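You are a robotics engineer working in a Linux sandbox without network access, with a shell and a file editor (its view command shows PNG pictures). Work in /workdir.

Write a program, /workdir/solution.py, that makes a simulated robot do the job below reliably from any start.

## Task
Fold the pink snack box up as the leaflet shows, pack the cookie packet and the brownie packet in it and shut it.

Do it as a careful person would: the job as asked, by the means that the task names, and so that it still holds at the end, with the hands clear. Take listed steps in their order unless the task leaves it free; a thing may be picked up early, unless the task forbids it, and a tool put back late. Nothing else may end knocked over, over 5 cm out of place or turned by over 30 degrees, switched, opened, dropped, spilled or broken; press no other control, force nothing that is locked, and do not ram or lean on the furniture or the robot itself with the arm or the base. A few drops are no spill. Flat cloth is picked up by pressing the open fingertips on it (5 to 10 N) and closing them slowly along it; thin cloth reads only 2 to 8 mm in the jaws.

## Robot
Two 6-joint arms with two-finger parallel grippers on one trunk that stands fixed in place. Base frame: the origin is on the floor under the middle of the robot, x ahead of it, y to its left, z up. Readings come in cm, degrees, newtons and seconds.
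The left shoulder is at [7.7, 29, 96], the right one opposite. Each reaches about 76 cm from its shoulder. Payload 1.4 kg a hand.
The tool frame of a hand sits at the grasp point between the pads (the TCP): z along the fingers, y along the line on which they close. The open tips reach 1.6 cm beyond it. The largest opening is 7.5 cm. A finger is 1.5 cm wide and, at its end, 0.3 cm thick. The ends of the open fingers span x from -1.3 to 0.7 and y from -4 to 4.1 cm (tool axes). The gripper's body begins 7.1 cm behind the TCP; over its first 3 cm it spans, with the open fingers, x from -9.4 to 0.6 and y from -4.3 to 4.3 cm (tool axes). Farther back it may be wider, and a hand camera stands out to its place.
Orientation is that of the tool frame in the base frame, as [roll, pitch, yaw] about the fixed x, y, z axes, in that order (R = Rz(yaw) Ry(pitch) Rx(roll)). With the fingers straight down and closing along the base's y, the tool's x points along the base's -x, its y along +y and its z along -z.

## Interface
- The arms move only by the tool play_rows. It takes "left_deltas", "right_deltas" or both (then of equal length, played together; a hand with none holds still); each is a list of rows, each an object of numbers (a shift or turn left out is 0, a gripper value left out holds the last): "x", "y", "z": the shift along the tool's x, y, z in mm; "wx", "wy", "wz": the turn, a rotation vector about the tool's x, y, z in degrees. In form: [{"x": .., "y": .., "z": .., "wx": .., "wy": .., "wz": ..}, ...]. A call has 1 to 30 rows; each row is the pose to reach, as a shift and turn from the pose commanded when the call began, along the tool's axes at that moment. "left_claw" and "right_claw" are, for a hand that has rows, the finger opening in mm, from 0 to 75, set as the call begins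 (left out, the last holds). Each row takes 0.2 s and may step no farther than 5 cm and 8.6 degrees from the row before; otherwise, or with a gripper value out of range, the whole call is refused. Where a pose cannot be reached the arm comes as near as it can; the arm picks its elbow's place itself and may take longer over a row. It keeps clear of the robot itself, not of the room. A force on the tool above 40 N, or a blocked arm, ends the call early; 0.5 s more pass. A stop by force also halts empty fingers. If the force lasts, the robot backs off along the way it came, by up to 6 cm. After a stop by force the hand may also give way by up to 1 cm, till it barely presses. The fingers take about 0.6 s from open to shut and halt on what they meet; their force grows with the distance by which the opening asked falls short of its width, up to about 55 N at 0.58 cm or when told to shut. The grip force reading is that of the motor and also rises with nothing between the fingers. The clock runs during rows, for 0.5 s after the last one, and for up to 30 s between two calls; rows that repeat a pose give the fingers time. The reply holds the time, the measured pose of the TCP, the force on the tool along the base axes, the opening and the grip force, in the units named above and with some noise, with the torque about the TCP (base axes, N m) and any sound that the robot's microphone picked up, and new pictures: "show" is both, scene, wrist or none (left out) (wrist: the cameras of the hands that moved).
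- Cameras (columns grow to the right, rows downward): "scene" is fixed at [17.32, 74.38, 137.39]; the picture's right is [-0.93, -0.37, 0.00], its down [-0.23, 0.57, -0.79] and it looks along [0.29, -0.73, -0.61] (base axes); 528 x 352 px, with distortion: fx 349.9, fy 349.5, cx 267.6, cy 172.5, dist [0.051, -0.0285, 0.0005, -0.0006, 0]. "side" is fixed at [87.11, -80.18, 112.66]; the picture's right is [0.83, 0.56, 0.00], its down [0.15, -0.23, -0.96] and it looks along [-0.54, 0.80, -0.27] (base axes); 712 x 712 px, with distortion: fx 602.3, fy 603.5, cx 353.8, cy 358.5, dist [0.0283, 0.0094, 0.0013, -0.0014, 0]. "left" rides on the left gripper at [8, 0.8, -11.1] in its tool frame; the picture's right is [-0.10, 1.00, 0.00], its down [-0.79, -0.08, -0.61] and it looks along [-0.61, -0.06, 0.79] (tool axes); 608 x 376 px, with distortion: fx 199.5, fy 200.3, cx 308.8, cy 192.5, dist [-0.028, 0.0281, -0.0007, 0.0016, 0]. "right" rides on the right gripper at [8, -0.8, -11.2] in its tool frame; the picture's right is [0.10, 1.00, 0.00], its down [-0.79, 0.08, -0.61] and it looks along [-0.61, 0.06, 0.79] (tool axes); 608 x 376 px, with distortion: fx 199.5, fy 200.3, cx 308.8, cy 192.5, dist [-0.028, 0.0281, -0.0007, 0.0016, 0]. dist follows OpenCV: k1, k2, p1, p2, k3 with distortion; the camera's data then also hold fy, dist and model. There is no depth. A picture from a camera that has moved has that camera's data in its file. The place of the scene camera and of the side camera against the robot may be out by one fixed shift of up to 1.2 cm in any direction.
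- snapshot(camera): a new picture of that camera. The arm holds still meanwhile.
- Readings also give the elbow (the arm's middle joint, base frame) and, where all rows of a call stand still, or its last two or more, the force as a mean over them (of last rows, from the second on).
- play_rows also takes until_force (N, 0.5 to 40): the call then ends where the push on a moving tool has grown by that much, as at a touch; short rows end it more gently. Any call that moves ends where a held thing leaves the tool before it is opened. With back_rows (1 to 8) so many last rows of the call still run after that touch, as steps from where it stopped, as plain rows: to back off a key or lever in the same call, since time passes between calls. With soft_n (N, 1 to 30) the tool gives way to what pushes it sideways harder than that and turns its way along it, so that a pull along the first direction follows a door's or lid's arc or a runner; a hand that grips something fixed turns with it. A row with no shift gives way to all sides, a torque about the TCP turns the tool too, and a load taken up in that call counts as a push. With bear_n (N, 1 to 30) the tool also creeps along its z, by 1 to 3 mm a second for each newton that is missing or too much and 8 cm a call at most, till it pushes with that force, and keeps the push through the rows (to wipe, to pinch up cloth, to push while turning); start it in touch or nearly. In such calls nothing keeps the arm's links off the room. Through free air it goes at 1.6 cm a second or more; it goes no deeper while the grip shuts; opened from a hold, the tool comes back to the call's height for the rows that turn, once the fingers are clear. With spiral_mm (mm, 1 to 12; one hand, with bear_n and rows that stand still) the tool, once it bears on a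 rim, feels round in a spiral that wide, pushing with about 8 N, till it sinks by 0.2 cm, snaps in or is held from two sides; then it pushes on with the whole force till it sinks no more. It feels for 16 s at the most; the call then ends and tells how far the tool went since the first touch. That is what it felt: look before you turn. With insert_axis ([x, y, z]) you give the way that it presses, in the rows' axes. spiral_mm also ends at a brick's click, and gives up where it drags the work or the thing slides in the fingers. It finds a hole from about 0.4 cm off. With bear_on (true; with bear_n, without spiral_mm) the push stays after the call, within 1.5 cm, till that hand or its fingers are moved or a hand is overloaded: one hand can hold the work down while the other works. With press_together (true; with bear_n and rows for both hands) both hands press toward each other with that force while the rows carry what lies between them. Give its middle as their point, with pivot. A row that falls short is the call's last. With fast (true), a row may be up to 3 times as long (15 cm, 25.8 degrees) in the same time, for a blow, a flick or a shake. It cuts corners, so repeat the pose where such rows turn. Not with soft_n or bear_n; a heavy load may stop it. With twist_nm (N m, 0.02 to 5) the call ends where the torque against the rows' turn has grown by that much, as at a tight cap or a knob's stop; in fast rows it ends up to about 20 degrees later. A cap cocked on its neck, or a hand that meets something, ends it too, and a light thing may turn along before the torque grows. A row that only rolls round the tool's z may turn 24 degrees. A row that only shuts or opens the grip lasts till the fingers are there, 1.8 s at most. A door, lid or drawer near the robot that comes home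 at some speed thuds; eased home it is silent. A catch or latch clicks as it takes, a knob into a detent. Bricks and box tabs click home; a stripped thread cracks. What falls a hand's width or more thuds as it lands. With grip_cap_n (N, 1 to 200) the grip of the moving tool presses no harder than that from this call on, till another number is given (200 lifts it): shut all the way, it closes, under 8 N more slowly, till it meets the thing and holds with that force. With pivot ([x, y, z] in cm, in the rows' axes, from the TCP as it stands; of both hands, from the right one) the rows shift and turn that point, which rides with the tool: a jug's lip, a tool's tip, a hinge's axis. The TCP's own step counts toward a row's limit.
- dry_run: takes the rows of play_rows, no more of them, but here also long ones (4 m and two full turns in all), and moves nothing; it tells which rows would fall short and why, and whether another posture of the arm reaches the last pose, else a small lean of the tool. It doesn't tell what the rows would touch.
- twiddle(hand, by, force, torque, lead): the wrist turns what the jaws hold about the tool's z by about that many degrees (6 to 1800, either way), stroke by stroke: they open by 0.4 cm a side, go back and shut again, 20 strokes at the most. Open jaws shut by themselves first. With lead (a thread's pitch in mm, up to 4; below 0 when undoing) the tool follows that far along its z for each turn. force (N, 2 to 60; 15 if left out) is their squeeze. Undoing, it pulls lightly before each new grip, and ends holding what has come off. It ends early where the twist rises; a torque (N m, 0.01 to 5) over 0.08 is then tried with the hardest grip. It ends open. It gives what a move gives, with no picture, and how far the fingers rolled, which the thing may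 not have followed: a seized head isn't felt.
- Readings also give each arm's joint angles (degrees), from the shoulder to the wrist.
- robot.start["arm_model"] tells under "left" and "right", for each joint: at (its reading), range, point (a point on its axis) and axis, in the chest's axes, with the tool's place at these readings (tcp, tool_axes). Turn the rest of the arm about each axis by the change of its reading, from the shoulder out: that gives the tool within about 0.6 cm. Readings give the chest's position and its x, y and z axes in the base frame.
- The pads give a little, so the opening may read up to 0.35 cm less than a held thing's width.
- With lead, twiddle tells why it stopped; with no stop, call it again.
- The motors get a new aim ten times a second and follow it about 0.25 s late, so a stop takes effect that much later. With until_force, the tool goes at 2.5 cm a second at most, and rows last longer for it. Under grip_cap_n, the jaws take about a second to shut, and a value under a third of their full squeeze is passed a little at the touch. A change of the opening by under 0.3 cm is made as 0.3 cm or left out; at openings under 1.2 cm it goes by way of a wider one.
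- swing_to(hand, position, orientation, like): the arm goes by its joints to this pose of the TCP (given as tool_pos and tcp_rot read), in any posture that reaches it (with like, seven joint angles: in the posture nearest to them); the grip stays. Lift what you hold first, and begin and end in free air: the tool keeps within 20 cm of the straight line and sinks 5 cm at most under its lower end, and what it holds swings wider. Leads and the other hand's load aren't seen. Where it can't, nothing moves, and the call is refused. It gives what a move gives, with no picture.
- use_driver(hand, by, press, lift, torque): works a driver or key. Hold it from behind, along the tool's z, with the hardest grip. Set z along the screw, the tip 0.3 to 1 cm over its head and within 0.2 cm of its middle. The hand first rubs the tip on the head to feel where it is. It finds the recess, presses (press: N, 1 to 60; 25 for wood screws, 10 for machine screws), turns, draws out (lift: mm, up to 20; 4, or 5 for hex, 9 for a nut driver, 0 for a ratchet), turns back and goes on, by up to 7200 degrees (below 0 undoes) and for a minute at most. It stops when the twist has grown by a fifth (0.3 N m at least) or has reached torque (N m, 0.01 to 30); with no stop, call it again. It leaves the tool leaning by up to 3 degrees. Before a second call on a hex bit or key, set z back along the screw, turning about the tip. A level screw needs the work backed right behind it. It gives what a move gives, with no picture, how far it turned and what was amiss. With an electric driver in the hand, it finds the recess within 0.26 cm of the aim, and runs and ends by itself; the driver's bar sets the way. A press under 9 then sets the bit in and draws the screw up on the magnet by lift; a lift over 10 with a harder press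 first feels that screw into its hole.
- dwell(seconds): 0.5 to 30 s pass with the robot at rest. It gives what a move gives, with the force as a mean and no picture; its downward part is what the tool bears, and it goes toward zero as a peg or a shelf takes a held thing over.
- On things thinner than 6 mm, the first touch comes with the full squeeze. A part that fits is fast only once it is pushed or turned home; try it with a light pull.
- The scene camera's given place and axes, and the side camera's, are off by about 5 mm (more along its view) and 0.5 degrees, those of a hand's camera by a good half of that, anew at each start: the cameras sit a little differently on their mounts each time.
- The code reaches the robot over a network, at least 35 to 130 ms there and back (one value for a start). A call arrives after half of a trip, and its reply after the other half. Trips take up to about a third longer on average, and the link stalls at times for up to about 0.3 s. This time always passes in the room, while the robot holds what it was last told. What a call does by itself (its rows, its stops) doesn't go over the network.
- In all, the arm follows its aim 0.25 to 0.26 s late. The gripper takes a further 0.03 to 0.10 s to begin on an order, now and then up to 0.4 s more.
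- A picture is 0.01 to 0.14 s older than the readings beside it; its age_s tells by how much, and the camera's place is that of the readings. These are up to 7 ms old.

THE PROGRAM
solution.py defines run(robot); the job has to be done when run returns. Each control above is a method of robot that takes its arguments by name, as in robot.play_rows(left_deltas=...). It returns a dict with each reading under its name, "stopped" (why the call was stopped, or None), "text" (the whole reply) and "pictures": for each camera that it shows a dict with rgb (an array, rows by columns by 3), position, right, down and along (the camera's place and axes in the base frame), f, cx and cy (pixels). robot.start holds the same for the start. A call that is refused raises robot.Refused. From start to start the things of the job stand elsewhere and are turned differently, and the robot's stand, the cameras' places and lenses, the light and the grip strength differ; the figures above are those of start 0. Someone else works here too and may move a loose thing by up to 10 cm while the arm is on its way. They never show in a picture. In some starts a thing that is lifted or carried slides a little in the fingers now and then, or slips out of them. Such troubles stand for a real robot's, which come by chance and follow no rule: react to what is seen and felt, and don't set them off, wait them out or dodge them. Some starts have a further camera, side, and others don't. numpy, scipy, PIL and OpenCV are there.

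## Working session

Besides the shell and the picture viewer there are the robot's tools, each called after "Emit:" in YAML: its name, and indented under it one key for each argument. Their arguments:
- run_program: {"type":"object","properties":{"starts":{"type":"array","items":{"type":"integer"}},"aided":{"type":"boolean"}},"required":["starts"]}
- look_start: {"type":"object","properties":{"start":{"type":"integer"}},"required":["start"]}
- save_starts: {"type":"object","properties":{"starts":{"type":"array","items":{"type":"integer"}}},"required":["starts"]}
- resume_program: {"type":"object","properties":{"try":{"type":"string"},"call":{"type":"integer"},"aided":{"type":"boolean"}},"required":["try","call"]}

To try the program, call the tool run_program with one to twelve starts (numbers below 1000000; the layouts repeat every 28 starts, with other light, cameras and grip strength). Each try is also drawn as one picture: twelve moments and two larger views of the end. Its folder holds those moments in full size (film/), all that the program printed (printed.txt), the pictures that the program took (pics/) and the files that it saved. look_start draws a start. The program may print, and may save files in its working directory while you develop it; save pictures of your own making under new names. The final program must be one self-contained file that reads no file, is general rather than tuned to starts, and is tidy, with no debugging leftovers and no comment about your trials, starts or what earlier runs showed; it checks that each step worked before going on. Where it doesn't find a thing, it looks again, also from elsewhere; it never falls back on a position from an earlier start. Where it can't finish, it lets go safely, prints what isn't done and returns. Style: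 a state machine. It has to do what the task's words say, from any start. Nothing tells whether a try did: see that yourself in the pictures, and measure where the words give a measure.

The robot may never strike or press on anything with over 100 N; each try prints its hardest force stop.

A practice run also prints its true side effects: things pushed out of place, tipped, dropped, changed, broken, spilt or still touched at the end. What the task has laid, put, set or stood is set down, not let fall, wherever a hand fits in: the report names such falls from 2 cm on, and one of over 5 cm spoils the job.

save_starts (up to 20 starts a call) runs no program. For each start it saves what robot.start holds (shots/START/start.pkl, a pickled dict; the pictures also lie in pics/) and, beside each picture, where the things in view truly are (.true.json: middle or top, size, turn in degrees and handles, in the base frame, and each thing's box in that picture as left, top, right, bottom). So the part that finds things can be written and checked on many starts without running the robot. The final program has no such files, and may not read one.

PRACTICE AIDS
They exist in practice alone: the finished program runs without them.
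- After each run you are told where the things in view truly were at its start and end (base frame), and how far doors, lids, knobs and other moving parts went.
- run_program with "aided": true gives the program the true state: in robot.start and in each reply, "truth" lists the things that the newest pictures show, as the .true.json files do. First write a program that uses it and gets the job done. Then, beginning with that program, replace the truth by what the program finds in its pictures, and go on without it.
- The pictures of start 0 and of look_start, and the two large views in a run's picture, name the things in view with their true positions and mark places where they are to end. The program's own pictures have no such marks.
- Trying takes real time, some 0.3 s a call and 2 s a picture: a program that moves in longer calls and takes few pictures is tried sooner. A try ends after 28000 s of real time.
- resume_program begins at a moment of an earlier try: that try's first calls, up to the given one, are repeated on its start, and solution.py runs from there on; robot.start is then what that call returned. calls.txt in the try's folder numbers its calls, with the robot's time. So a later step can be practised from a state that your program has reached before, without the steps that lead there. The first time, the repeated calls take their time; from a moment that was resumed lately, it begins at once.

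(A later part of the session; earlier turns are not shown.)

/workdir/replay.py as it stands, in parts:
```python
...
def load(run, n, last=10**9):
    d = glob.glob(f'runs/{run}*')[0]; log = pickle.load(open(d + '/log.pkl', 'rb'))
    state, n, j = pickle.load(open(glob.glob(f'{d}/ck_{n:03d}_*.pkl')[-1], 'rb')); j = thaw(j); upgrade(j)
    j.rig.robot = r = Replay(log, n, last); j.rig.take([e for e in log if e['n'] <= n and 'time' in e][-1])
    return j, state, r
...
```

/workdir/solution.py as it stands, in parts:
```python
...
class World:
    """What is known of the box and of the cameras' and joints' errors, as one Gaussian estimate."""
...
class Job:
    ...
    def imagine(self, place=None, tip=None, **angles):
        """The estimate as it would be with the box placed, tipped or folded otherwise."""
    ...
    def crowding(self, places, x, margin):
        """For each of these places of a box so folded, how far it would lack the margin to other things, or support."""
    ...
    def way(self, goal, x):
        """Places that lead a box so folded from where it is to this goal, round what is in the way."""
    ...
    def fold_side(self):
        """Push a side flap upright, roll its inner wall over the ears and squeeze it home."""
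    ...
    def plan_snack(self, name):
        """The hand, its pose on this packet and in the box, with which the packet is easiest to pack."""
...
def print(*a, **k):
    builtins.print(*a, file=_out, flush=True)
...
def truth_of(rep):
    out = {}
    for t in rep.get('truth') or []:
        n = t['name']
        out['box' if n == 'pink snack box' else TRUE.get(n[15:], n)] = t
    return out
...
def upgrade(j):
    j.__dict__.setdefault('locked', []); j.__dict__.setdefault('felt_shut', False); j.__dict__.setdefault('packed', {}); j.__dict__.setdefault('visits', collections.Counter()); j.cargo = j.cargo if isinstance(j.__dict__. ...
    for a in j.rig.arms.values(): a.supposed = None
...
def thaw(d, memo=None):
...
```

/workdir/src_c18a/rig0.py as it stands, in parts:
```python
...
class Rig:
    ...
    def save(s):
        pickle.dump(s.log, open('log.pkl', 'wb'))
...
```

```bash
cd /workdir; cat > t58.py <<'E'
from solution import *
import pickle
state,n,job=pickle.load(open('runs/043_start174/ck_256_take_snack.pkl','rb')); job=thaw(job); upgrade(job)
o=job.choose
def ch(side,options,other=None):
    r=o(side,options,other); print(side,r[1]); return r
job.choose=ch
job.plan_snack('brownie')
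print(job.packed, job.snacks['brownie'].round(2), job.world.x[World.PLACE])
E
python3 t58.py; sed -n '/def trouble/,/^    def travel/p' src/arm.py | head -60; grep -n "spot\|^== " runs/043_start176/out.txt | head -12 | cut -c1-200; grep -n "room\|way\|crowd" runs/043_start188/out.txt | cut -c1-250; grep -n "plan_ear\|shove\|^way" runs/043_start173/out.txt | cut -c1-220 | head -50
```

```text
 plan ch l cost 89.4 worst 2/4 87.9 strain 87.9 ball 0 gap 7.7 table [-37  77  14  81  53  88]
left 89.42512275389396
right 0.3
{'cookie': array([[ 0.99,  0.1 ,  0.  ,  2.99],
       [-0.1 ,  0.99,  0.  ,  0.85],
       [ 0.  ,  0.  ,  1.  ,  1.31],
       [ 0.  ,  0.  ,  0.  ,  1.  ]])} [[ -0.81  -0.59   0.    48.45]
 [  0.59  -0.81   0.   -11.3 ]
 [  0.     0.     1.    77.62]
 [  0.     0.     0.     1.  ]] [ 37.71  13.08 -80.13]
    def trouble(self, side, step, opening, frames, other):
        """How near this step comes to a collision or to the arm's limits; 0 where there is room."""
        lack = np.maximum(ROOM - self.gaps(side, step, opening, frames, other), 0)
        return float((lack ** 2).max() + 0.05 * (lack ** 2).sum()) + self.arms[side].strain(step)

    def route(self, side, T, opening):
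        """Joint angles on a short way to this pose that keeps clear of everything."""
        arm, frames = self.arms[side], self.world.frames()
        other = self.arms[OTHER[side]].balls()
        a, b = solve_arm(side, arm.goal.T)[0], solve_arm(side, T)[0]

        def gaps(q):
            T = forward(side, q)[0]
            own = self.gaps(side, T, opening, frames, other)
            return np.r_[own, self.room(carried(T, arm.load), frames, other)] if len(arm.load) else own
        ends = gaps(a), gaps(b)

        def lack(q):
            need = np.minimum(ends[0] + 0.06 * np.abs(q - a).max(), ends[1] + 0.06 * np.abs(q - b).max())
            return (np.minimum(need, 2.2) - 0.2 - gaps(q)).max()

        def dense(path):
            return [p + (q - p) * s for p, q in zip(path, path[1:])
                    for s in np.linspace(0, 1, int(np.abs((q - p) * SWEEP).max() / 2.5) + 2)[1:]]

        random, paths = np.random.default_rng(0), [[a, b]]
        for k in range(500):
            size = random.uniform(0.2, 1.5)
            shift = size * (random.normal(0, 1, 6) * (9, 6, 8, 14, 14, 10) - (0, 12, 0, 0, 0, 0))
            shares = [random.random()] if k % 2 else [0.3 * random.random(), 1 - 0.3 * random.random()]
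            vias = [a + s * (b - a) + shift + size * random.normal(0, 4, 6) for s in shares]
            paths.append([a, *np.clip(vias, LIMITS[:, 0] + 3, LIMITS[:, 1] - 3), b])
        paths.sort(key=lambda path: np.linalg.norm(np.diff(path, axis=0) * SWEEP, axis=1).sum())
        best, least = paths[0], np.inf
        for path in paths:
            points, worst = path[1:-1] + list(random.permutation(dense(path))), 0.0
            for q in points:
                worst = max(worst, lack(q))
                if worst >= least:
                    break
            else:
                best, least = path, worst
                if least <= 0:
                    break
        if least > 0: print('route', side, 'lack', round(least, 2))  #D
        return dense(best)

    def travel(self, side, goal, opening=None):
1:== 0 t0 c2 -> find_blank co=46.7,-12.0,77.6,-6 br=55.5,-13.0,77.6,-6 box=48.5,16.5,-88
3:== 0 t0 c3 -> calibrate co=46.7,-12.0,77.6,-6 br=55.5,-13.0,77.6,-6 box=48.5,16.5,-88
10:== 17 t36 c6 -> map_table co=46.7,-12.0,77.6,-6 br=55.5,-13.0,77.6,-6 box=48.5,16.5,-88
11:18 spot cookie r 0.57 [-29.8  45.7   0. ] 54
12:18 spot brownie r 0.41 [-1.2  1.2  0. ] -6
14:== 19 t43 c12 -> lift_ear co=46.7,-12.0,77.6,-6 br=55.5,-13.0,77.6,-6 box=48.5,16.5,-88
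25:== 40 t87 c19 -> place_blank efL=58 co=46.7,-12.0,77.6,-6 br=55.5,-13.0,77.6,-6 box=48.5,16.5,-88
36:== 52 t116 c26 -> prop_lid efL=86 co=45.6,-24.7,77.6,-10 br=54.3,-26.2,77.6,-9 box=55.2,1.4,-103
44:== 62 t149 c39 -> raise_front lid=-1 wR=1 efL=58 oL=2 co=45.6,-24.7,77.6,-10 br=54.2,-26.2,77.6,-9 box=54.4,1.1,-105,t10,z78.5
49:== 73 t196 c53 -> raise_back F=34 wR=2 efL=58 oL=1 co=45.6,-24.7,77.6,-10 br=54.2,-26.2,77.6,-9 box=55.3,0.7,-101,t14,z77.8
57:== 87 t265 c102 -> take_stock F=35 B=31 lid=1 wR=4 efL=57 ebL=1 tL=1 co=45.6,-24.8,77.6,-10 br=54.2,-26.3,77.6,-9 box=52.9,2.5,-129
63:== 101 t368 c197 -> place_blank F=35 B=30 lid=1 wR=4 efL=57 co=45.6,-24.8,77.6,-10 br=54.2,-26.3,77.6,-9 box=52.8,2.5,-129
26:way [ 42.  24. -86.] -> [  38.   21. -112.] 22.5 6.4
62:room [  39   21 -111] 4.1 [ 38  23 -88] 1.6
80:room [ 39  23 -88] 9.8 [  38   22 -104] 4.0 [ 46  23 -88] 156.1 [ 37  22 -76] 30.4 [ 53  11 -84] 102.2 [ 37  31 -88] 9.3 [  43   23 -104] 4.4 [ 49  17 -76] 145.8 [ 54   3 -80] 31.8
95:way [  38.   22. -103.] -> [ 38.  14. -92.] 9.7 1.9
97:room [  38   22 -103] 4.7 [ 38  23 -84] 3.5 [ 45  23 -88] 3.3 [ 53  11 -84] 0.6
147:way [ 39.  13. -92.] -> [ 39.  13. -84.] 4.2 1.3
184:way [ 39.  13. -84.] -> [ 39.  13. -84.] -2.8 -2.8
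15:plan_ear ('ear_fR', 'left') 241.14 [-0.12  0.   -0.99] holder [-2.19 -0.86  0.8 ] [ 0.42  0.52 -0.74]
16:== 19 t42 c13 -> shove_blank co=50.5,-5.0,77.6,-96 br=49.5,-13.7,77.6,-96 box=54.2,29.5,158
17:way [ 54.  31. 159.] -> [ 43.  21. 248.] 377.9 10.3
18:shove left ((-3+28j), 290, 10) [[ 0.09  0.02 -1.  ]
20:25 shoved l 3.6,21.5,0.1 F 0,-2,-3 w 0.0 box=56.1,36.7,151
22:plan_ear ('ear_fL', 'left') 2482.97 [ 0.11 -0.5  -0.86] holder [ 5.46 -0.89  0.8 ] [ 0.35  0.57 -0.74]
23:== 29 t65 c20 -> shove_blank co=50.5,-5.0,77.6,-96 br=49.5,-13.7,77.6,-96 box=56.1,36.8,151
24:way [ 55.  39. 152.] -> [ 43.  21. 248.] 438.5 10.7
25:shove left ((6.5-11.5j), 70, 15) [[ 0.3  -0.08 -0.95]
27:34 shoved l 14.7,1.1,-0.1 F -0,1,-4 w 0.0 box=51.8,29.4,173
29:plan_ear ('ear_fL', 'left') 2146.75 [ 0.11 -0.5  -0.86] holder [ 5.55 -0.98  0.78] [ 0.36  0.56 -0.74]
30:== 38 t89 c28 -> shove_blank co=50.5,-5.0,77.6,-96 br=49.5,-13.7,77.6,-96 box=51.8,29.4,173
31:way [ 52.  31. 174.] -> [ 43.  21. 248.] 300.0 9.9
32:shove left ((-3+28j), 250, 10) [[ 0.3   0.07 -0.95]
34:44 shoved l -9.1,23.2,0.2 F -3,-2,-5 w 0.0 box=53.4,33.0,-177
36:plan_ear ('ear_fL', 'left') 2894.95 [ 0.11 -0.5  -0.86] holder [ 5.43 -0.97  0.78] [ 0.36  0.57 -0.74]
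37:== 48 t118 c37 -> shove_blank co=50.5,-5.0,77.6,-96 br=49.5,-13.7,77.6,-96 box=53.4,33.1,-176
38:way [ 53.  35. 185.] -> [ 43.  21. 248.] 266.8 9.9
39:shove left ((12.1+19j), 160, 5) [[ 0.04 -0.08 -1.  ]
41:52 shoved l 12.6,19.0,0.0 F -6,3,-5 w 0.0 
43:plan_ear ('ear_fL', 'left') 3272.83 [ 0.11 -0.34 -0.93] holder [ 5.39 -0.97  0.78] [ 0.36  0.56 -0.74]
44:== 56 t139 c46 -> shove_blank co=50.5,-5.0,77.6,-96 br=49.5,-13.7,77.6,-96 box=53.8,33.0,-173
45:way [ 53.  35. 188.] -> [ 43.  21. 248.] 259.2 9.9
46:shove left ((6.5-11.5j), 70, 15) [[ 0.08 -0.04 -1.  ]
48:61 shoved l 13.9,-0.3,-0.0 F 1,3,-2 w 0.0 box=53.9,25.4,-154
50:plan_ear ('ear_fL', 'left') 865.38 [ 0.11  0.5  -0.86] holder [ 5.28 -0.35  0.46] [ 0.41  0.53 -0.74]
51:== 65 t163 c54 -> shove_blank co=50.5,-5.0,77.6,-96 br=49.5,-13.7,77.6,-96 box=53.9,25.4,-154
52:way [ 54.  27. 208.] -> [ 43.  21. 248.] 185.0 9.3
53:shove left ((18-5.8j), 70, 10) [[ 0.04 -0.08 -1.  ]
55:70 shoved l 21.3,1.6,-0.0 F 0,3,-4 w 0.0 co=50.6,-5.2,77.6,-97 br=49.5,-14.0,77.6,-97 box=53.9,21.8,-140
57:plan_ear ('ear_fL', 'left') 16.8 [ 0.11  0.34 -0.93] holder [ 5.29 -8.39  0.46] [ 0.38  0.55 -0.74]
58:== 74 t188 c65 -> shove_blank co=50.6,-5.2,77.6,-97 br=49.5,-14.0,77.6,-97 box=53.7,21.2,-138
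59:way [ 54.  23. 224.] -> [ 43.  21. 248.] 155.8 8.9
60:shove left ((18-5.8j), 70, 5) [[ 0.03 -0.08 -1.  ]
62:79 shoved l 19.4,-3.4,-0.0 F 1,3,-4 w 0.0 box=54.1,19.3,-134
64:plan_ear ('ear_fL', 'left') 9.85 [ 0.11  0.34 -0.93] holder [ 5.24 -8.27  0.42] [ 0.31  0.43 -0.85]
65:== 83 t211 c75 -> shove_blank co=50.6,-5.2,77.6,-97 br=49.5,-14.0,77.6,-97 box=54.0,19.0,-133
66:way [ 54.  21. 228.] -> [ 43.  21. 248.] 151.6 8.8
67:shove left ((-6.5-11.5j), 90, 5) [[ 0.07 -0.05 -1.  ]
69:87 shoved l -8.0,-8.9,-0.1 F -0,4,-4 w 0.0 co=50.5,-5.4,77.6,-97 br=49.4,-14.1,77.6,-98 box=56.2,17.3,-138
71:plan_ear ('ear_fL', 'left') 23.6 [ 0.11  0.5  -0.86] holder [ 5.24 -3.77  0.42] [ 0.36  0.39 -0.85]
72:== 91 t233 c85 -> shove_blank co=50.5,-5.4,77.6,-97 br=49.4,-14.1,77.6,-98 box=56.5,17.2,-139
73:way [ 57.  19. 222.] -> [ 43.  21. 248.] 161.4 9.0
74:shove left ((19.9+0j), 200, 5) [[ 0.07 -0.05 -1.  ]
76:96 shoved l 17.3,-3.3,0.1 F -2,-1,-3 w 0.0 br=49.4,-14.1,77.6,-97 box=58.2,20.2,-147
78:plan_ear ('ear_fL', 'left') 525.57 [ 0.11  0.5  -0.86] holder [ 5.27 -3.81  0.46] [ 0.44  0.5  -0.74]
79:== 100 t256 c95 -> shove_blank co=50.5,-5.4,77.6,-97 br=49.4,-14.1,77.6,-97 box=58.2,20.2,-147
80:way [ 58.  22. 215.] -> [ 43.  21. 248.] 188.3 9.2
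81:shove left ((2.5-11.5j), 70, 5) [[ 0.06 -0.06 -1.  ]
83:104 shoved l 5.5,-8.3,-0.1 F 1,1,-3 w 0.0 br=49.3,-14.1,77.6,-98 box=58.3,15.7,-144
```

```bash
cd /workdir; ls runs/043_start174 | grep -i "spot\|brown" | head; grep -n "def spotted" -A16 src/dev.py; grep -n "colours" -B1 -A14 src/see.py | head -80; grep -h "spot brownie" runs/04[0-3]_*/out.txt | awk '{print $5}' | sort -n | uniq -c | head -40 | tr '\n' ';'
```

```text
s026_brownie.jpg
s258_brownie.jpg
s263_brownie.jpg
s268_brownie.jpg
s273_brownie.jpg
s278_brownie.jpg
s283_brownie.jpg
s288_brownie.jpg
s293_brownie.jpg
s298_brownie.jpg
64:def spotted(j, name, view, T, share):
65-    if not REAL: return
66-    p = truth_of(j.rig.robot.log[-1]).get(name + ' packet'); im = view.rgb.copy()
67-    cv2.polylines(im, [view.project(j.world.camera(view), apply(T, np.c_[SNACK_OUTLINE, [0] * 4])).round().astype(np.int32)], True, (0, 255, 0))
68-    Image.fromarray(im).save(f's{j.rig.robot.n:03d}_{name}.jpg', quality=90)
69-    print(j.rig.robot.n, 'spot', name, view.name[0], f'{share:.2f}', *((T[:3, 3] - p['centre']).round(1), round((math.degrees(math.atan2(T[1, 0], T[0, 0])) - p['yaw'] + 90) % 180 - 90)) if p else [T[:3, 3]])
70-def upgrade(j):
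71-    j.__dict__.setdefault('locked', []); j.__dict__.setdefault('felt_shut', False); j.__dict__.setdefault('packed', {}); j.__dict__.setdefault('visits', collections.Counter()); j.cargo = j.cargo if isinstance(j.__dict__.get('cargo'), Cargo) else None
72-    for a in j.rig.arms.values(): a.supposed = None
73-def mapped(j):
74-    tb = j.rig.table; print('edge', tb.edge)
75-    if not REAL: return
76-    im = np.zeros(tb.bare.shape + (3,), np.uint8); im[tb.bare] = (0, 120, 200); im[tb.to_board < 0] = (0, 200, 0); im[tb.to_tall < 0] = (220, 0, 0); im[int(tb.edge - 10), ::2] = 255
77-    im = cv2.resize(im[::-1, ::-1], None, fx=2, fy=2, interpolation=0); t = {k: v for e in j.rig.robot.log for k, v in truth_of(e).items()}
78-    polys = [apply(j.world.box(), np.c_[o, [0] * len(o)]) for o in OUTLINE] + [apply(T, np.c_[SNACK_OUTLINE, [0] * 4]) for T in j.snacks.values()]
79-    if 'snack board' in t: polys.append(apply(pose(rot(UP, t['snack board']['yaw']), t['snack board']['centre']), [(-8.5, -7, 0), (8.5, -7, 0), (8.5, 7, 0), (-8.5, 7, 0)]))
80-    for P in polys: cv2.polylines(im, [np.round(np.c_[(69.5 - P[:, 1]) * 2, (99.5 - P[:, 0]) * 2]).astype(np.int32)], True, (255, 200, 220))
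17-        self.light = np.log(im[..., 0] + im[..., 1] + im[..., 2] + 15)
18:        self.colours = colour_masks(im, name in BASE)
19:        self.pink = self.colours['box']
20-        self.nudge = np.zeros(6)
21-        self.joints = None
22-        self.cells = np.stack(np.meshgrid(*(np.arange(4, n, 8) for n in self.size)), -1)
23-        self.cell_rays = self.rays(np.eye(4), self.cells)
24-        self.balls, self.evidence = None, None
25-
26-    def mind(self, T, balls):
27-        """Note where the arms are. The evidence is 1 where card shows, 0 on the arms and -1 elsewhere."""
28-        covered = hidden(balls, T[:3, 3], apply(T, 70 * self.cell_rays)).reshape(self.cells.shape[:2])
29-        covered = cv2.resize(covered.astype(np.float32), tuple(self.size.tolist()))
30-        self.balls, self.evidence = balls, cv2.GaussianBlur(self.pink - (1 - self.pink) * (1 - covered), (0, 0), 2)
31-
32-    def project(self, T, X):
33-        P = (X - T[:3, 3]) @ T[:3, :3]
--
383-            u = view.project(T, X)
384:            shown = (sample(view.colours[name], u) > 0.5) & view.within(u, 1)
385-            shown = cv2.morphologyEx(shown.astype(np.uint8), cv2.MORPH_CLOSE, np.ones((round(gap / cell) * 2 + 1,) * 2)) > 0
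386-            covered = hidden(view.balls, T[:3, 3], points)
387-            if name != 'box':
388-                covered |= first_hit(self.frames(), T[:3, 3], points)[1] < 0.99
389-            seen = view.within(u, 1) & ~covered.reshape(shown.shape)
390-            votes += np.where(shown, 1, -0.5 * seen)
391-            voters = voters + (shown | seen)
392-        share, place, turn = match((votes / np.maximum(voters, 1)).astype(np.float32),
393-                                   OUTLINE if name == 'box' else [SNACK_OUTLINE], cell, turns)
394-        return plane @ pose(rot(UP, turn), (*place, 0)), share
395-
396-    def hunt(self, views, reach=12, turn=44):
397-        """The estimate with the box shifted and turned so that it covers the most pink in these views."""
398-        F = (inv(pose(rot(UP, self.x[self.PLACE][2]), (*self.x[self.PLACE][:2], 0))) @ self.frames())[FACE_PANEL]
      1 0.00;      1 0.04;      1 0.07;      2 0.08;      2 0.09;      3 0.10;      2 0.11;      1 0.12;      2 0.13;      1 0.15;      2 0.17;      1 0.23;      1 0.24;      1 0.28;      1 0.30;      1 0.32;      2 0.33;      1 0.35;      1 0.36;      2 0.38;      1 0.39;      1 0.40;      3 0.41;      1 0.42;      1 0.43;      2 0.44;      1 0.45;      3 0.46;      3 0.47;      3 0.48;      3 0.50;      1 0.51;      4 0.52;      3 0.53;      3 0.54;      1 0.55;      2 0.56;      3 0.57;      4 0.59;      3 0.60;
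```

```bash
cd /workdir; sed -n '/^def colour_masks/,/^def /p' src/see.py; python3 mont.py 2 600 runs/043_start174/s258_brownie.jpg runs/043_start174/s263_brownie.jpg runs/043_start174/s026_brownie.jpg runs/043_start174/s238_cookie.jpg; grep -H "spot " runs/04[0-3]_*/out.txt | awk '$5<0.33' | grep -v start174 | cut -c1-100
```

```text
def colour_masks(im, near):
    """Where the card and the two wrappers show; from afar their print and their surroundings blur into them."""
    r, g, b = im[..., 0] + 1, im[..., 1] + 1, im[..., 2] + 1
    dim, red = (40, 0.43) if near else (70, 0.58)
    masks = {'box': (r > dim) & (g < 0.88 * r) & (g > 0.42 * r) & (b > 0.85 * g) & (b < 1.03 * r),
             'cookie': (r > 1.4 * dim) & (g > 0.66 * r) & (g < 1.1 * r) & (b < 0.62 * g),
             'brownie': (r > dim) & (g < red * r) & (b < 0.92 * red * r) & (b > 0.68 * g - 4) & (b < 1.1 * g + 4)}
    return {name: mask.astype(np.float32) for name, mask in masks.items()}


def match(evidence, outlines, cell, turns):
runs/040_start117/out.txt:446 spot brownie r 0.00 [-17.1  15.4  -0.1] -84
runs/040_start124/out.txt:269 spot brownie r 0.28 [ 0.4  0.9 -0.3] 4
runs/040_start131/out.txt:254 spot cookie r 0.28 [-2.8 -3.4 -0.9] 82
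runs/040_start132/out.txt:250 spot brownie r 0.17 [-1.7  0.1 -0.2] 5
runs/040_start133/out.txt:261 spot brownie r 0.10 [-5.1 -0.  -0.4] 7
runs/040_start137/out.txt:250 spot brownie r 0.11 [-1.5 -1.4 -0.4] -26
runs/042_start141/out.txt:272 spot brownie r 0.09 [-3.8 -1.8 -0.2] -4
runs/042_start142/out.txt:245 spot brownie r 0.13 [-3.5 -3.5  0.1] -3
runs/042_start154/out.txt:278 spot brownie r 0.15 [-1.7 -2.6 -0.2] 0
runs/042_start159/out.txt:18 spot cookie r 0.24 [-0.9  0.   0.1] 8
runs/042_start159/out.txt:268 spot cookie l 0.00 [-8.1  9.5 -0.4] 63
runs/042_start159/out.txt:278 spot cookie r 0.04 [-3.  -0.1 -0.4] 7
runs/043_start179/out.txt:275 spot brownie r 0.30 [-0.6 -0.4 -0.4] 7
runs/043_start181/out.txt:18 spot brownie r 0.32 [-1.2  1.4  0. ] 2
runs/043_start191/out.txt:253 spot brownie r 0.24 [-3.7 -0.7 -0.1] 0
runs/043_start195/out.txt:263 spot brownie r 0.23 [-1.8 -2.1 -0.1] 2
```

View /workdir/v/a.png

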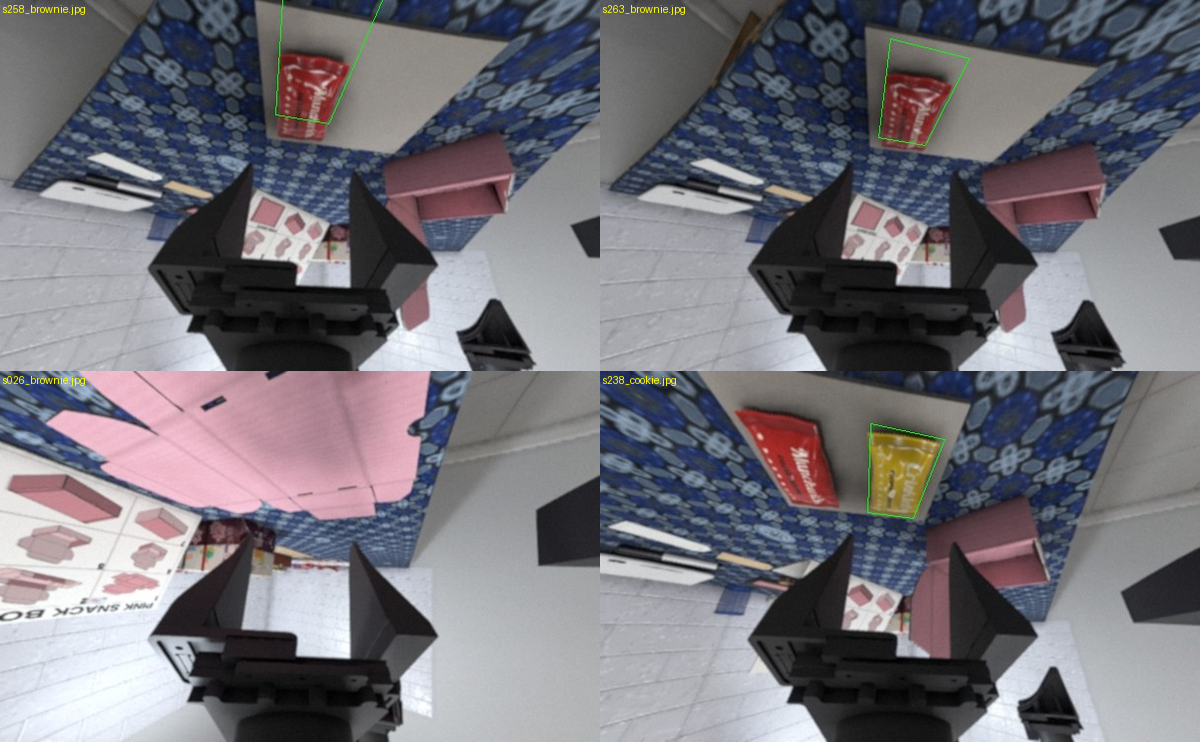

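```bash
cd /workdir; sed -n '/^def first_hit/,/^def /p' src/*.py; sed -n '/^def match/,/^def \|^class /p' src/see.py; sed -n 8,18p src/see.py; cat > t59.py <<'E'
import numpy as np, cv2, glob
from PIL import Image
fs=['runs/043_start174/s263_brownie.jpg','runs/042_start141/s272_brownie.jpg','runs/042_start142/s245_brownie.jpg','runs/040_start137/s250_brownie.jpg','runs/040_start133/s261_brownie.jpg','runs/042_start159/s278_cookie.jpg']
rows=[]
for f in fs:
    rgb=np.array(Image.open(f)); im=cv2.GaussianBlur(rgb.astype(np.float32),(0,0),0.8); r,g,b=im[...,0]+1,im[...,1]+1,im[...,2]+1
    o=[rgb]
    for red in (0.43,0.66):
        m=(r>40)&(g<red*r)&(b<(0.92 if red<.5 else 1.02)*red*r)&(b>0.68*g-4)&(b<1.1*g+4+(0.08*g if red>.5 else 0))
        if 'cookie' in f: m=(r>56)&(g>0.66*r)&(g<1.1*r)&(b<(0.62 if red<.5 else 0.75)*g)
        o.append(np.where(m[...,None],(0,255,0),rgb).astype(np.uint8))
    rows.append(np.hstack([cv2.resize(x,None,fx=.7,fy=.7)[:170] for x in o]))
Image.fromarray(np.vstack(rows)).save('v/a.png')
E
python3 t59.py
```

```text
def first_hit(frames, eye, targets):
    """Along the rays from the eye through the targets: the first panel met, and at what share of the way."""
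    share = np.full(len(targets), np.inf)
    panel = np.full(len(targets), -1)
    for k, F in enumerate(frames):
        e = (eye - F[:3, 3]) @ F[:3, :3]
        d = (targets - eye) @ F[:3, :3]
        for z in (0.0, CARD):
            s = (z - e[2]) / np.where(np.abs(d[:, 2]) < 1e-9, 1e-9, d[:, 2])
            P = e[:2] + d[:, :2] * s[:, None]
            i = np.nonzero((s > 0) & (s < share) & (P > OUTLINE[k].min(0)).all(1) & (P < OUTLINE[k].max(0)).all(1))[0]
            i = i[inside(OUTLINE[k], P[i])]
            share[i], panel[i] = s[i], k
    return panel, share


def _fences():
def match(evidence, outlines, cell, turns):
    """The share of a shape that the evidence fills at its best place, that place and the shape's turn there."""
    half, best = math.ceil(np.linalg.norm(np.vstack(outlines), axis=1).max() / cell) + 5, (-1.0, None, None)
    for turn in turns:
        shape = np.zeros((2 * half + 1,) * 2, np.uint8)
        for outline in outlines:
            cv2.fillPoly(shape, [np.round((outline @ rot(UP, -turn)[:2, :2] / cell + half) * 8).astype(np.int32)], 1, shift=3)
        around = cv2.dilate(shape, np.ones((9, 9), np.uint8)) - shape
        score = sum(cv2.filter2D(image, -1, kernel.astype(np.float32) / shape.sum(), borderType=cv2.BORDER_CONSTANT)
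                    for image, kernel in ((evidence, shape), (-np.maximum(evidence, 0), around)))
        _, share, _, place = cv2.minMaxLoc(cv2.GaussianBlur(score, (0, 0), 1.2))
        if share > best[0]:
            best = share, (np.array(place) - len(evidence) // 2) * cell, turn
    return best


def shifted(T, x):
        self.name, self.rgb = name, np.ascontiguousarray(picture['rgb'][..., :3])
        self.f = np.array([picture['f'], picture.get('fy', picture['f'])])
        self.c = np.array([picture['cx'], picture['cy']])
        self.dist = np.array(picture.get('dist', np.zeros(5)), float)
        axes = np.column_stack([picture['right'], picture['down'], picture['along']])
        self.given = pose(Rotation.from_matrix(axes).as_matrix(), picture['position'])
        self.size = np.array(self.rgb.shape[1::-1])
        im = cv2.GaussianBlur(without_glare(self.rgb.astype(np.float32)), (0, 0), 0.7)
        self.red = im[..., 0] - im[..., 1]
        self.light = np.log(im[..., 0] + im[..., 1] + im[..., 2] + 15)
        self.colours = colour_masks(im, name in BASE)
```

View /workdir/v/a.png

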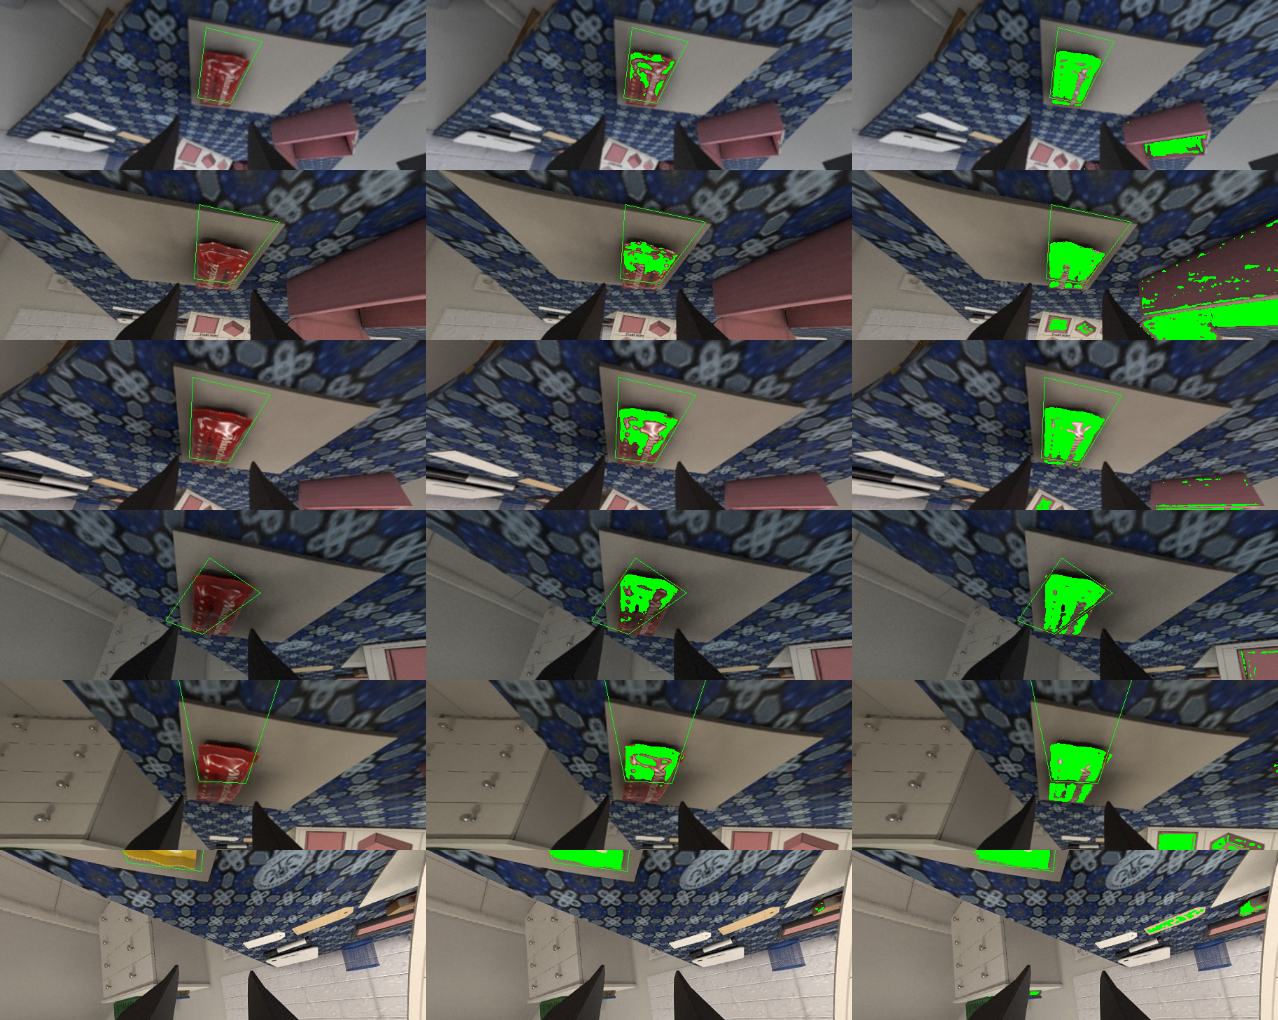

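```bash
cd /workdir; sed -n '95,112p' runs/043_start188/out.txt | cut -c1-200; grep -h "^edge" runs/04*/out.txt | sort | uniq -c | tr '\n' ';'; cat > t60.py <<'E'
from solution import *
import pickle,glob
ck=sorted(glob.glob('runs/043_start188/ck_*fold_side.pkl'))[0]
state,n,job=pickle.load(open(ck,'rb')); job=thaw(job); upgrade(job)
x=job.world.x; print(ck,x[World.PLACE],[T[:3,3] for T in job.snacks.values()],job.rig.table.edge)
x=job.imagine((38,22,-103))
w=np.array(job.way(np.array([53,11,-84.]),x)); print(w.round()); print(job.crowding(w,x,5).round(1))
L=pickle.load(open('runs/043_start188/log.pkl','rb')); print([ (truth_of(e).get('snack board')) for e in L[:3]][0])
tb=job.rig.table; c=tb.CELLS[tb.to_board<0]; print(c.mean(0))
E
python3 t60.py
```

```text
way [  38.   22. -103.] -> [ 38.  14. -92.] 9.7 1.9
 plan fold_side r cost 5.0 worst 7/8 4.3 strain 0.0 ball 71 gap -0.2 shelf [ 44  20 139 -18  87  62]
room [  38   22 -103] 4.7 [ 38  23 -84] 3.5 [ 45  23 -88] 3.3 [ 53  11 -84] 0.6
165 carried l -5.0,-5.5,4.7 F 0,-1,-1 w 0.23 F=84 B=90 oL=1 tL=0 co=38.8,-20.0,77.6,71 br=41.6,-11.7,77.6,71 box=52.9,10.3,-85,t3,z76.5
167 look  l 0.86 n99 d 0.9,0.7,0.9  
side Roll(flap='innerR', place=-1, tilt=22, camera=-1, lean=22) 50
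169 look  r 0.79 n164 d 1.0,0.6,1.1 ebR=91 
171 carried l -5.0,-6.2,4.6 F 1,0,-1 w 0.23 B=88 oL=9 box=52.5,10.4,-85,t10,z77.9
172 under r 17.7,-1.3,-3.1 F -1,0,-0 w 0.0 ebL=91 box=52.4,10.4,-85,t10,z77.9
173 carried l -5.1,-6.3,4.6 F -0,0,-1 w 0.23 F=83 oR=10 tR=6 iR=5 oL=1 box=52.5,10.5,-85,t4,z76.5
175 outer r 9.7,-0.8,10.0 F -2,1,-1 w 0.0 F=87 oR=78 tR=8 iR=7 box=52.3,10.6,-84
177 look  l+r 0.83 n281 d 1.1,0.8,0.5  
179 carried l -5.0,-5.6,4.3 F 0,-1,-1 w 0.23 F=84 B=87 oR=82 tR=4 iR=4 box=37.9,13.5,-92,t1,z76.3
182 look  l+r 0.80 n277 d 0.9,0.7,0.3  
183 carried l -5.0,-6.0,4.0 F -0,-0,-0 w 0.23 F=89 box=37.6,13.6,-92
185 roll 25 r 7.1,-1.3,10.0 F -3,1,-2 w 2.5 oR=90 tR=16 iR=13
186 roll 50 r 5.3,-1.2,8.9 F -2,1,-3 w 4.18 ebR=92 tR=40 iR=14
187 roll 75 r 4.1,-1.2,6.9 F -0,1,-2 w 5.27 tR=67 iR=13
      1 edge 20.0;      4 edge 21.0;      3 edge 25.0;      9 edge 26.0;      2 edge 27.0;      3 edge 29.0;      6 edge 30.0;      5 edge 31.0;      1 edge 32.0;      1 edge 34.0;      1 edge 35.0;runs/043_start188/ck_162_fold_side.pkl [  38.41   21.99 -102.99] [array([ 41.7, -12.2,  77.9]), array([39.45, -4.1 , 77.9 ])] 26.0
[[  41.   24. -101.]
 [  45.   24.  -98.]
 [  48.   24.  -96.]
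 [  52.   22.  -94.]
 [  53.   20.  -91.]
 [  54.   17.  -89.]
 [  54.   14.  -86.]
 [  53.   11.  -84.]]
[3.  3.4 2.6 3.5 3.3 3.  2.7 3.8]
None
[40.55 -8.13]
```

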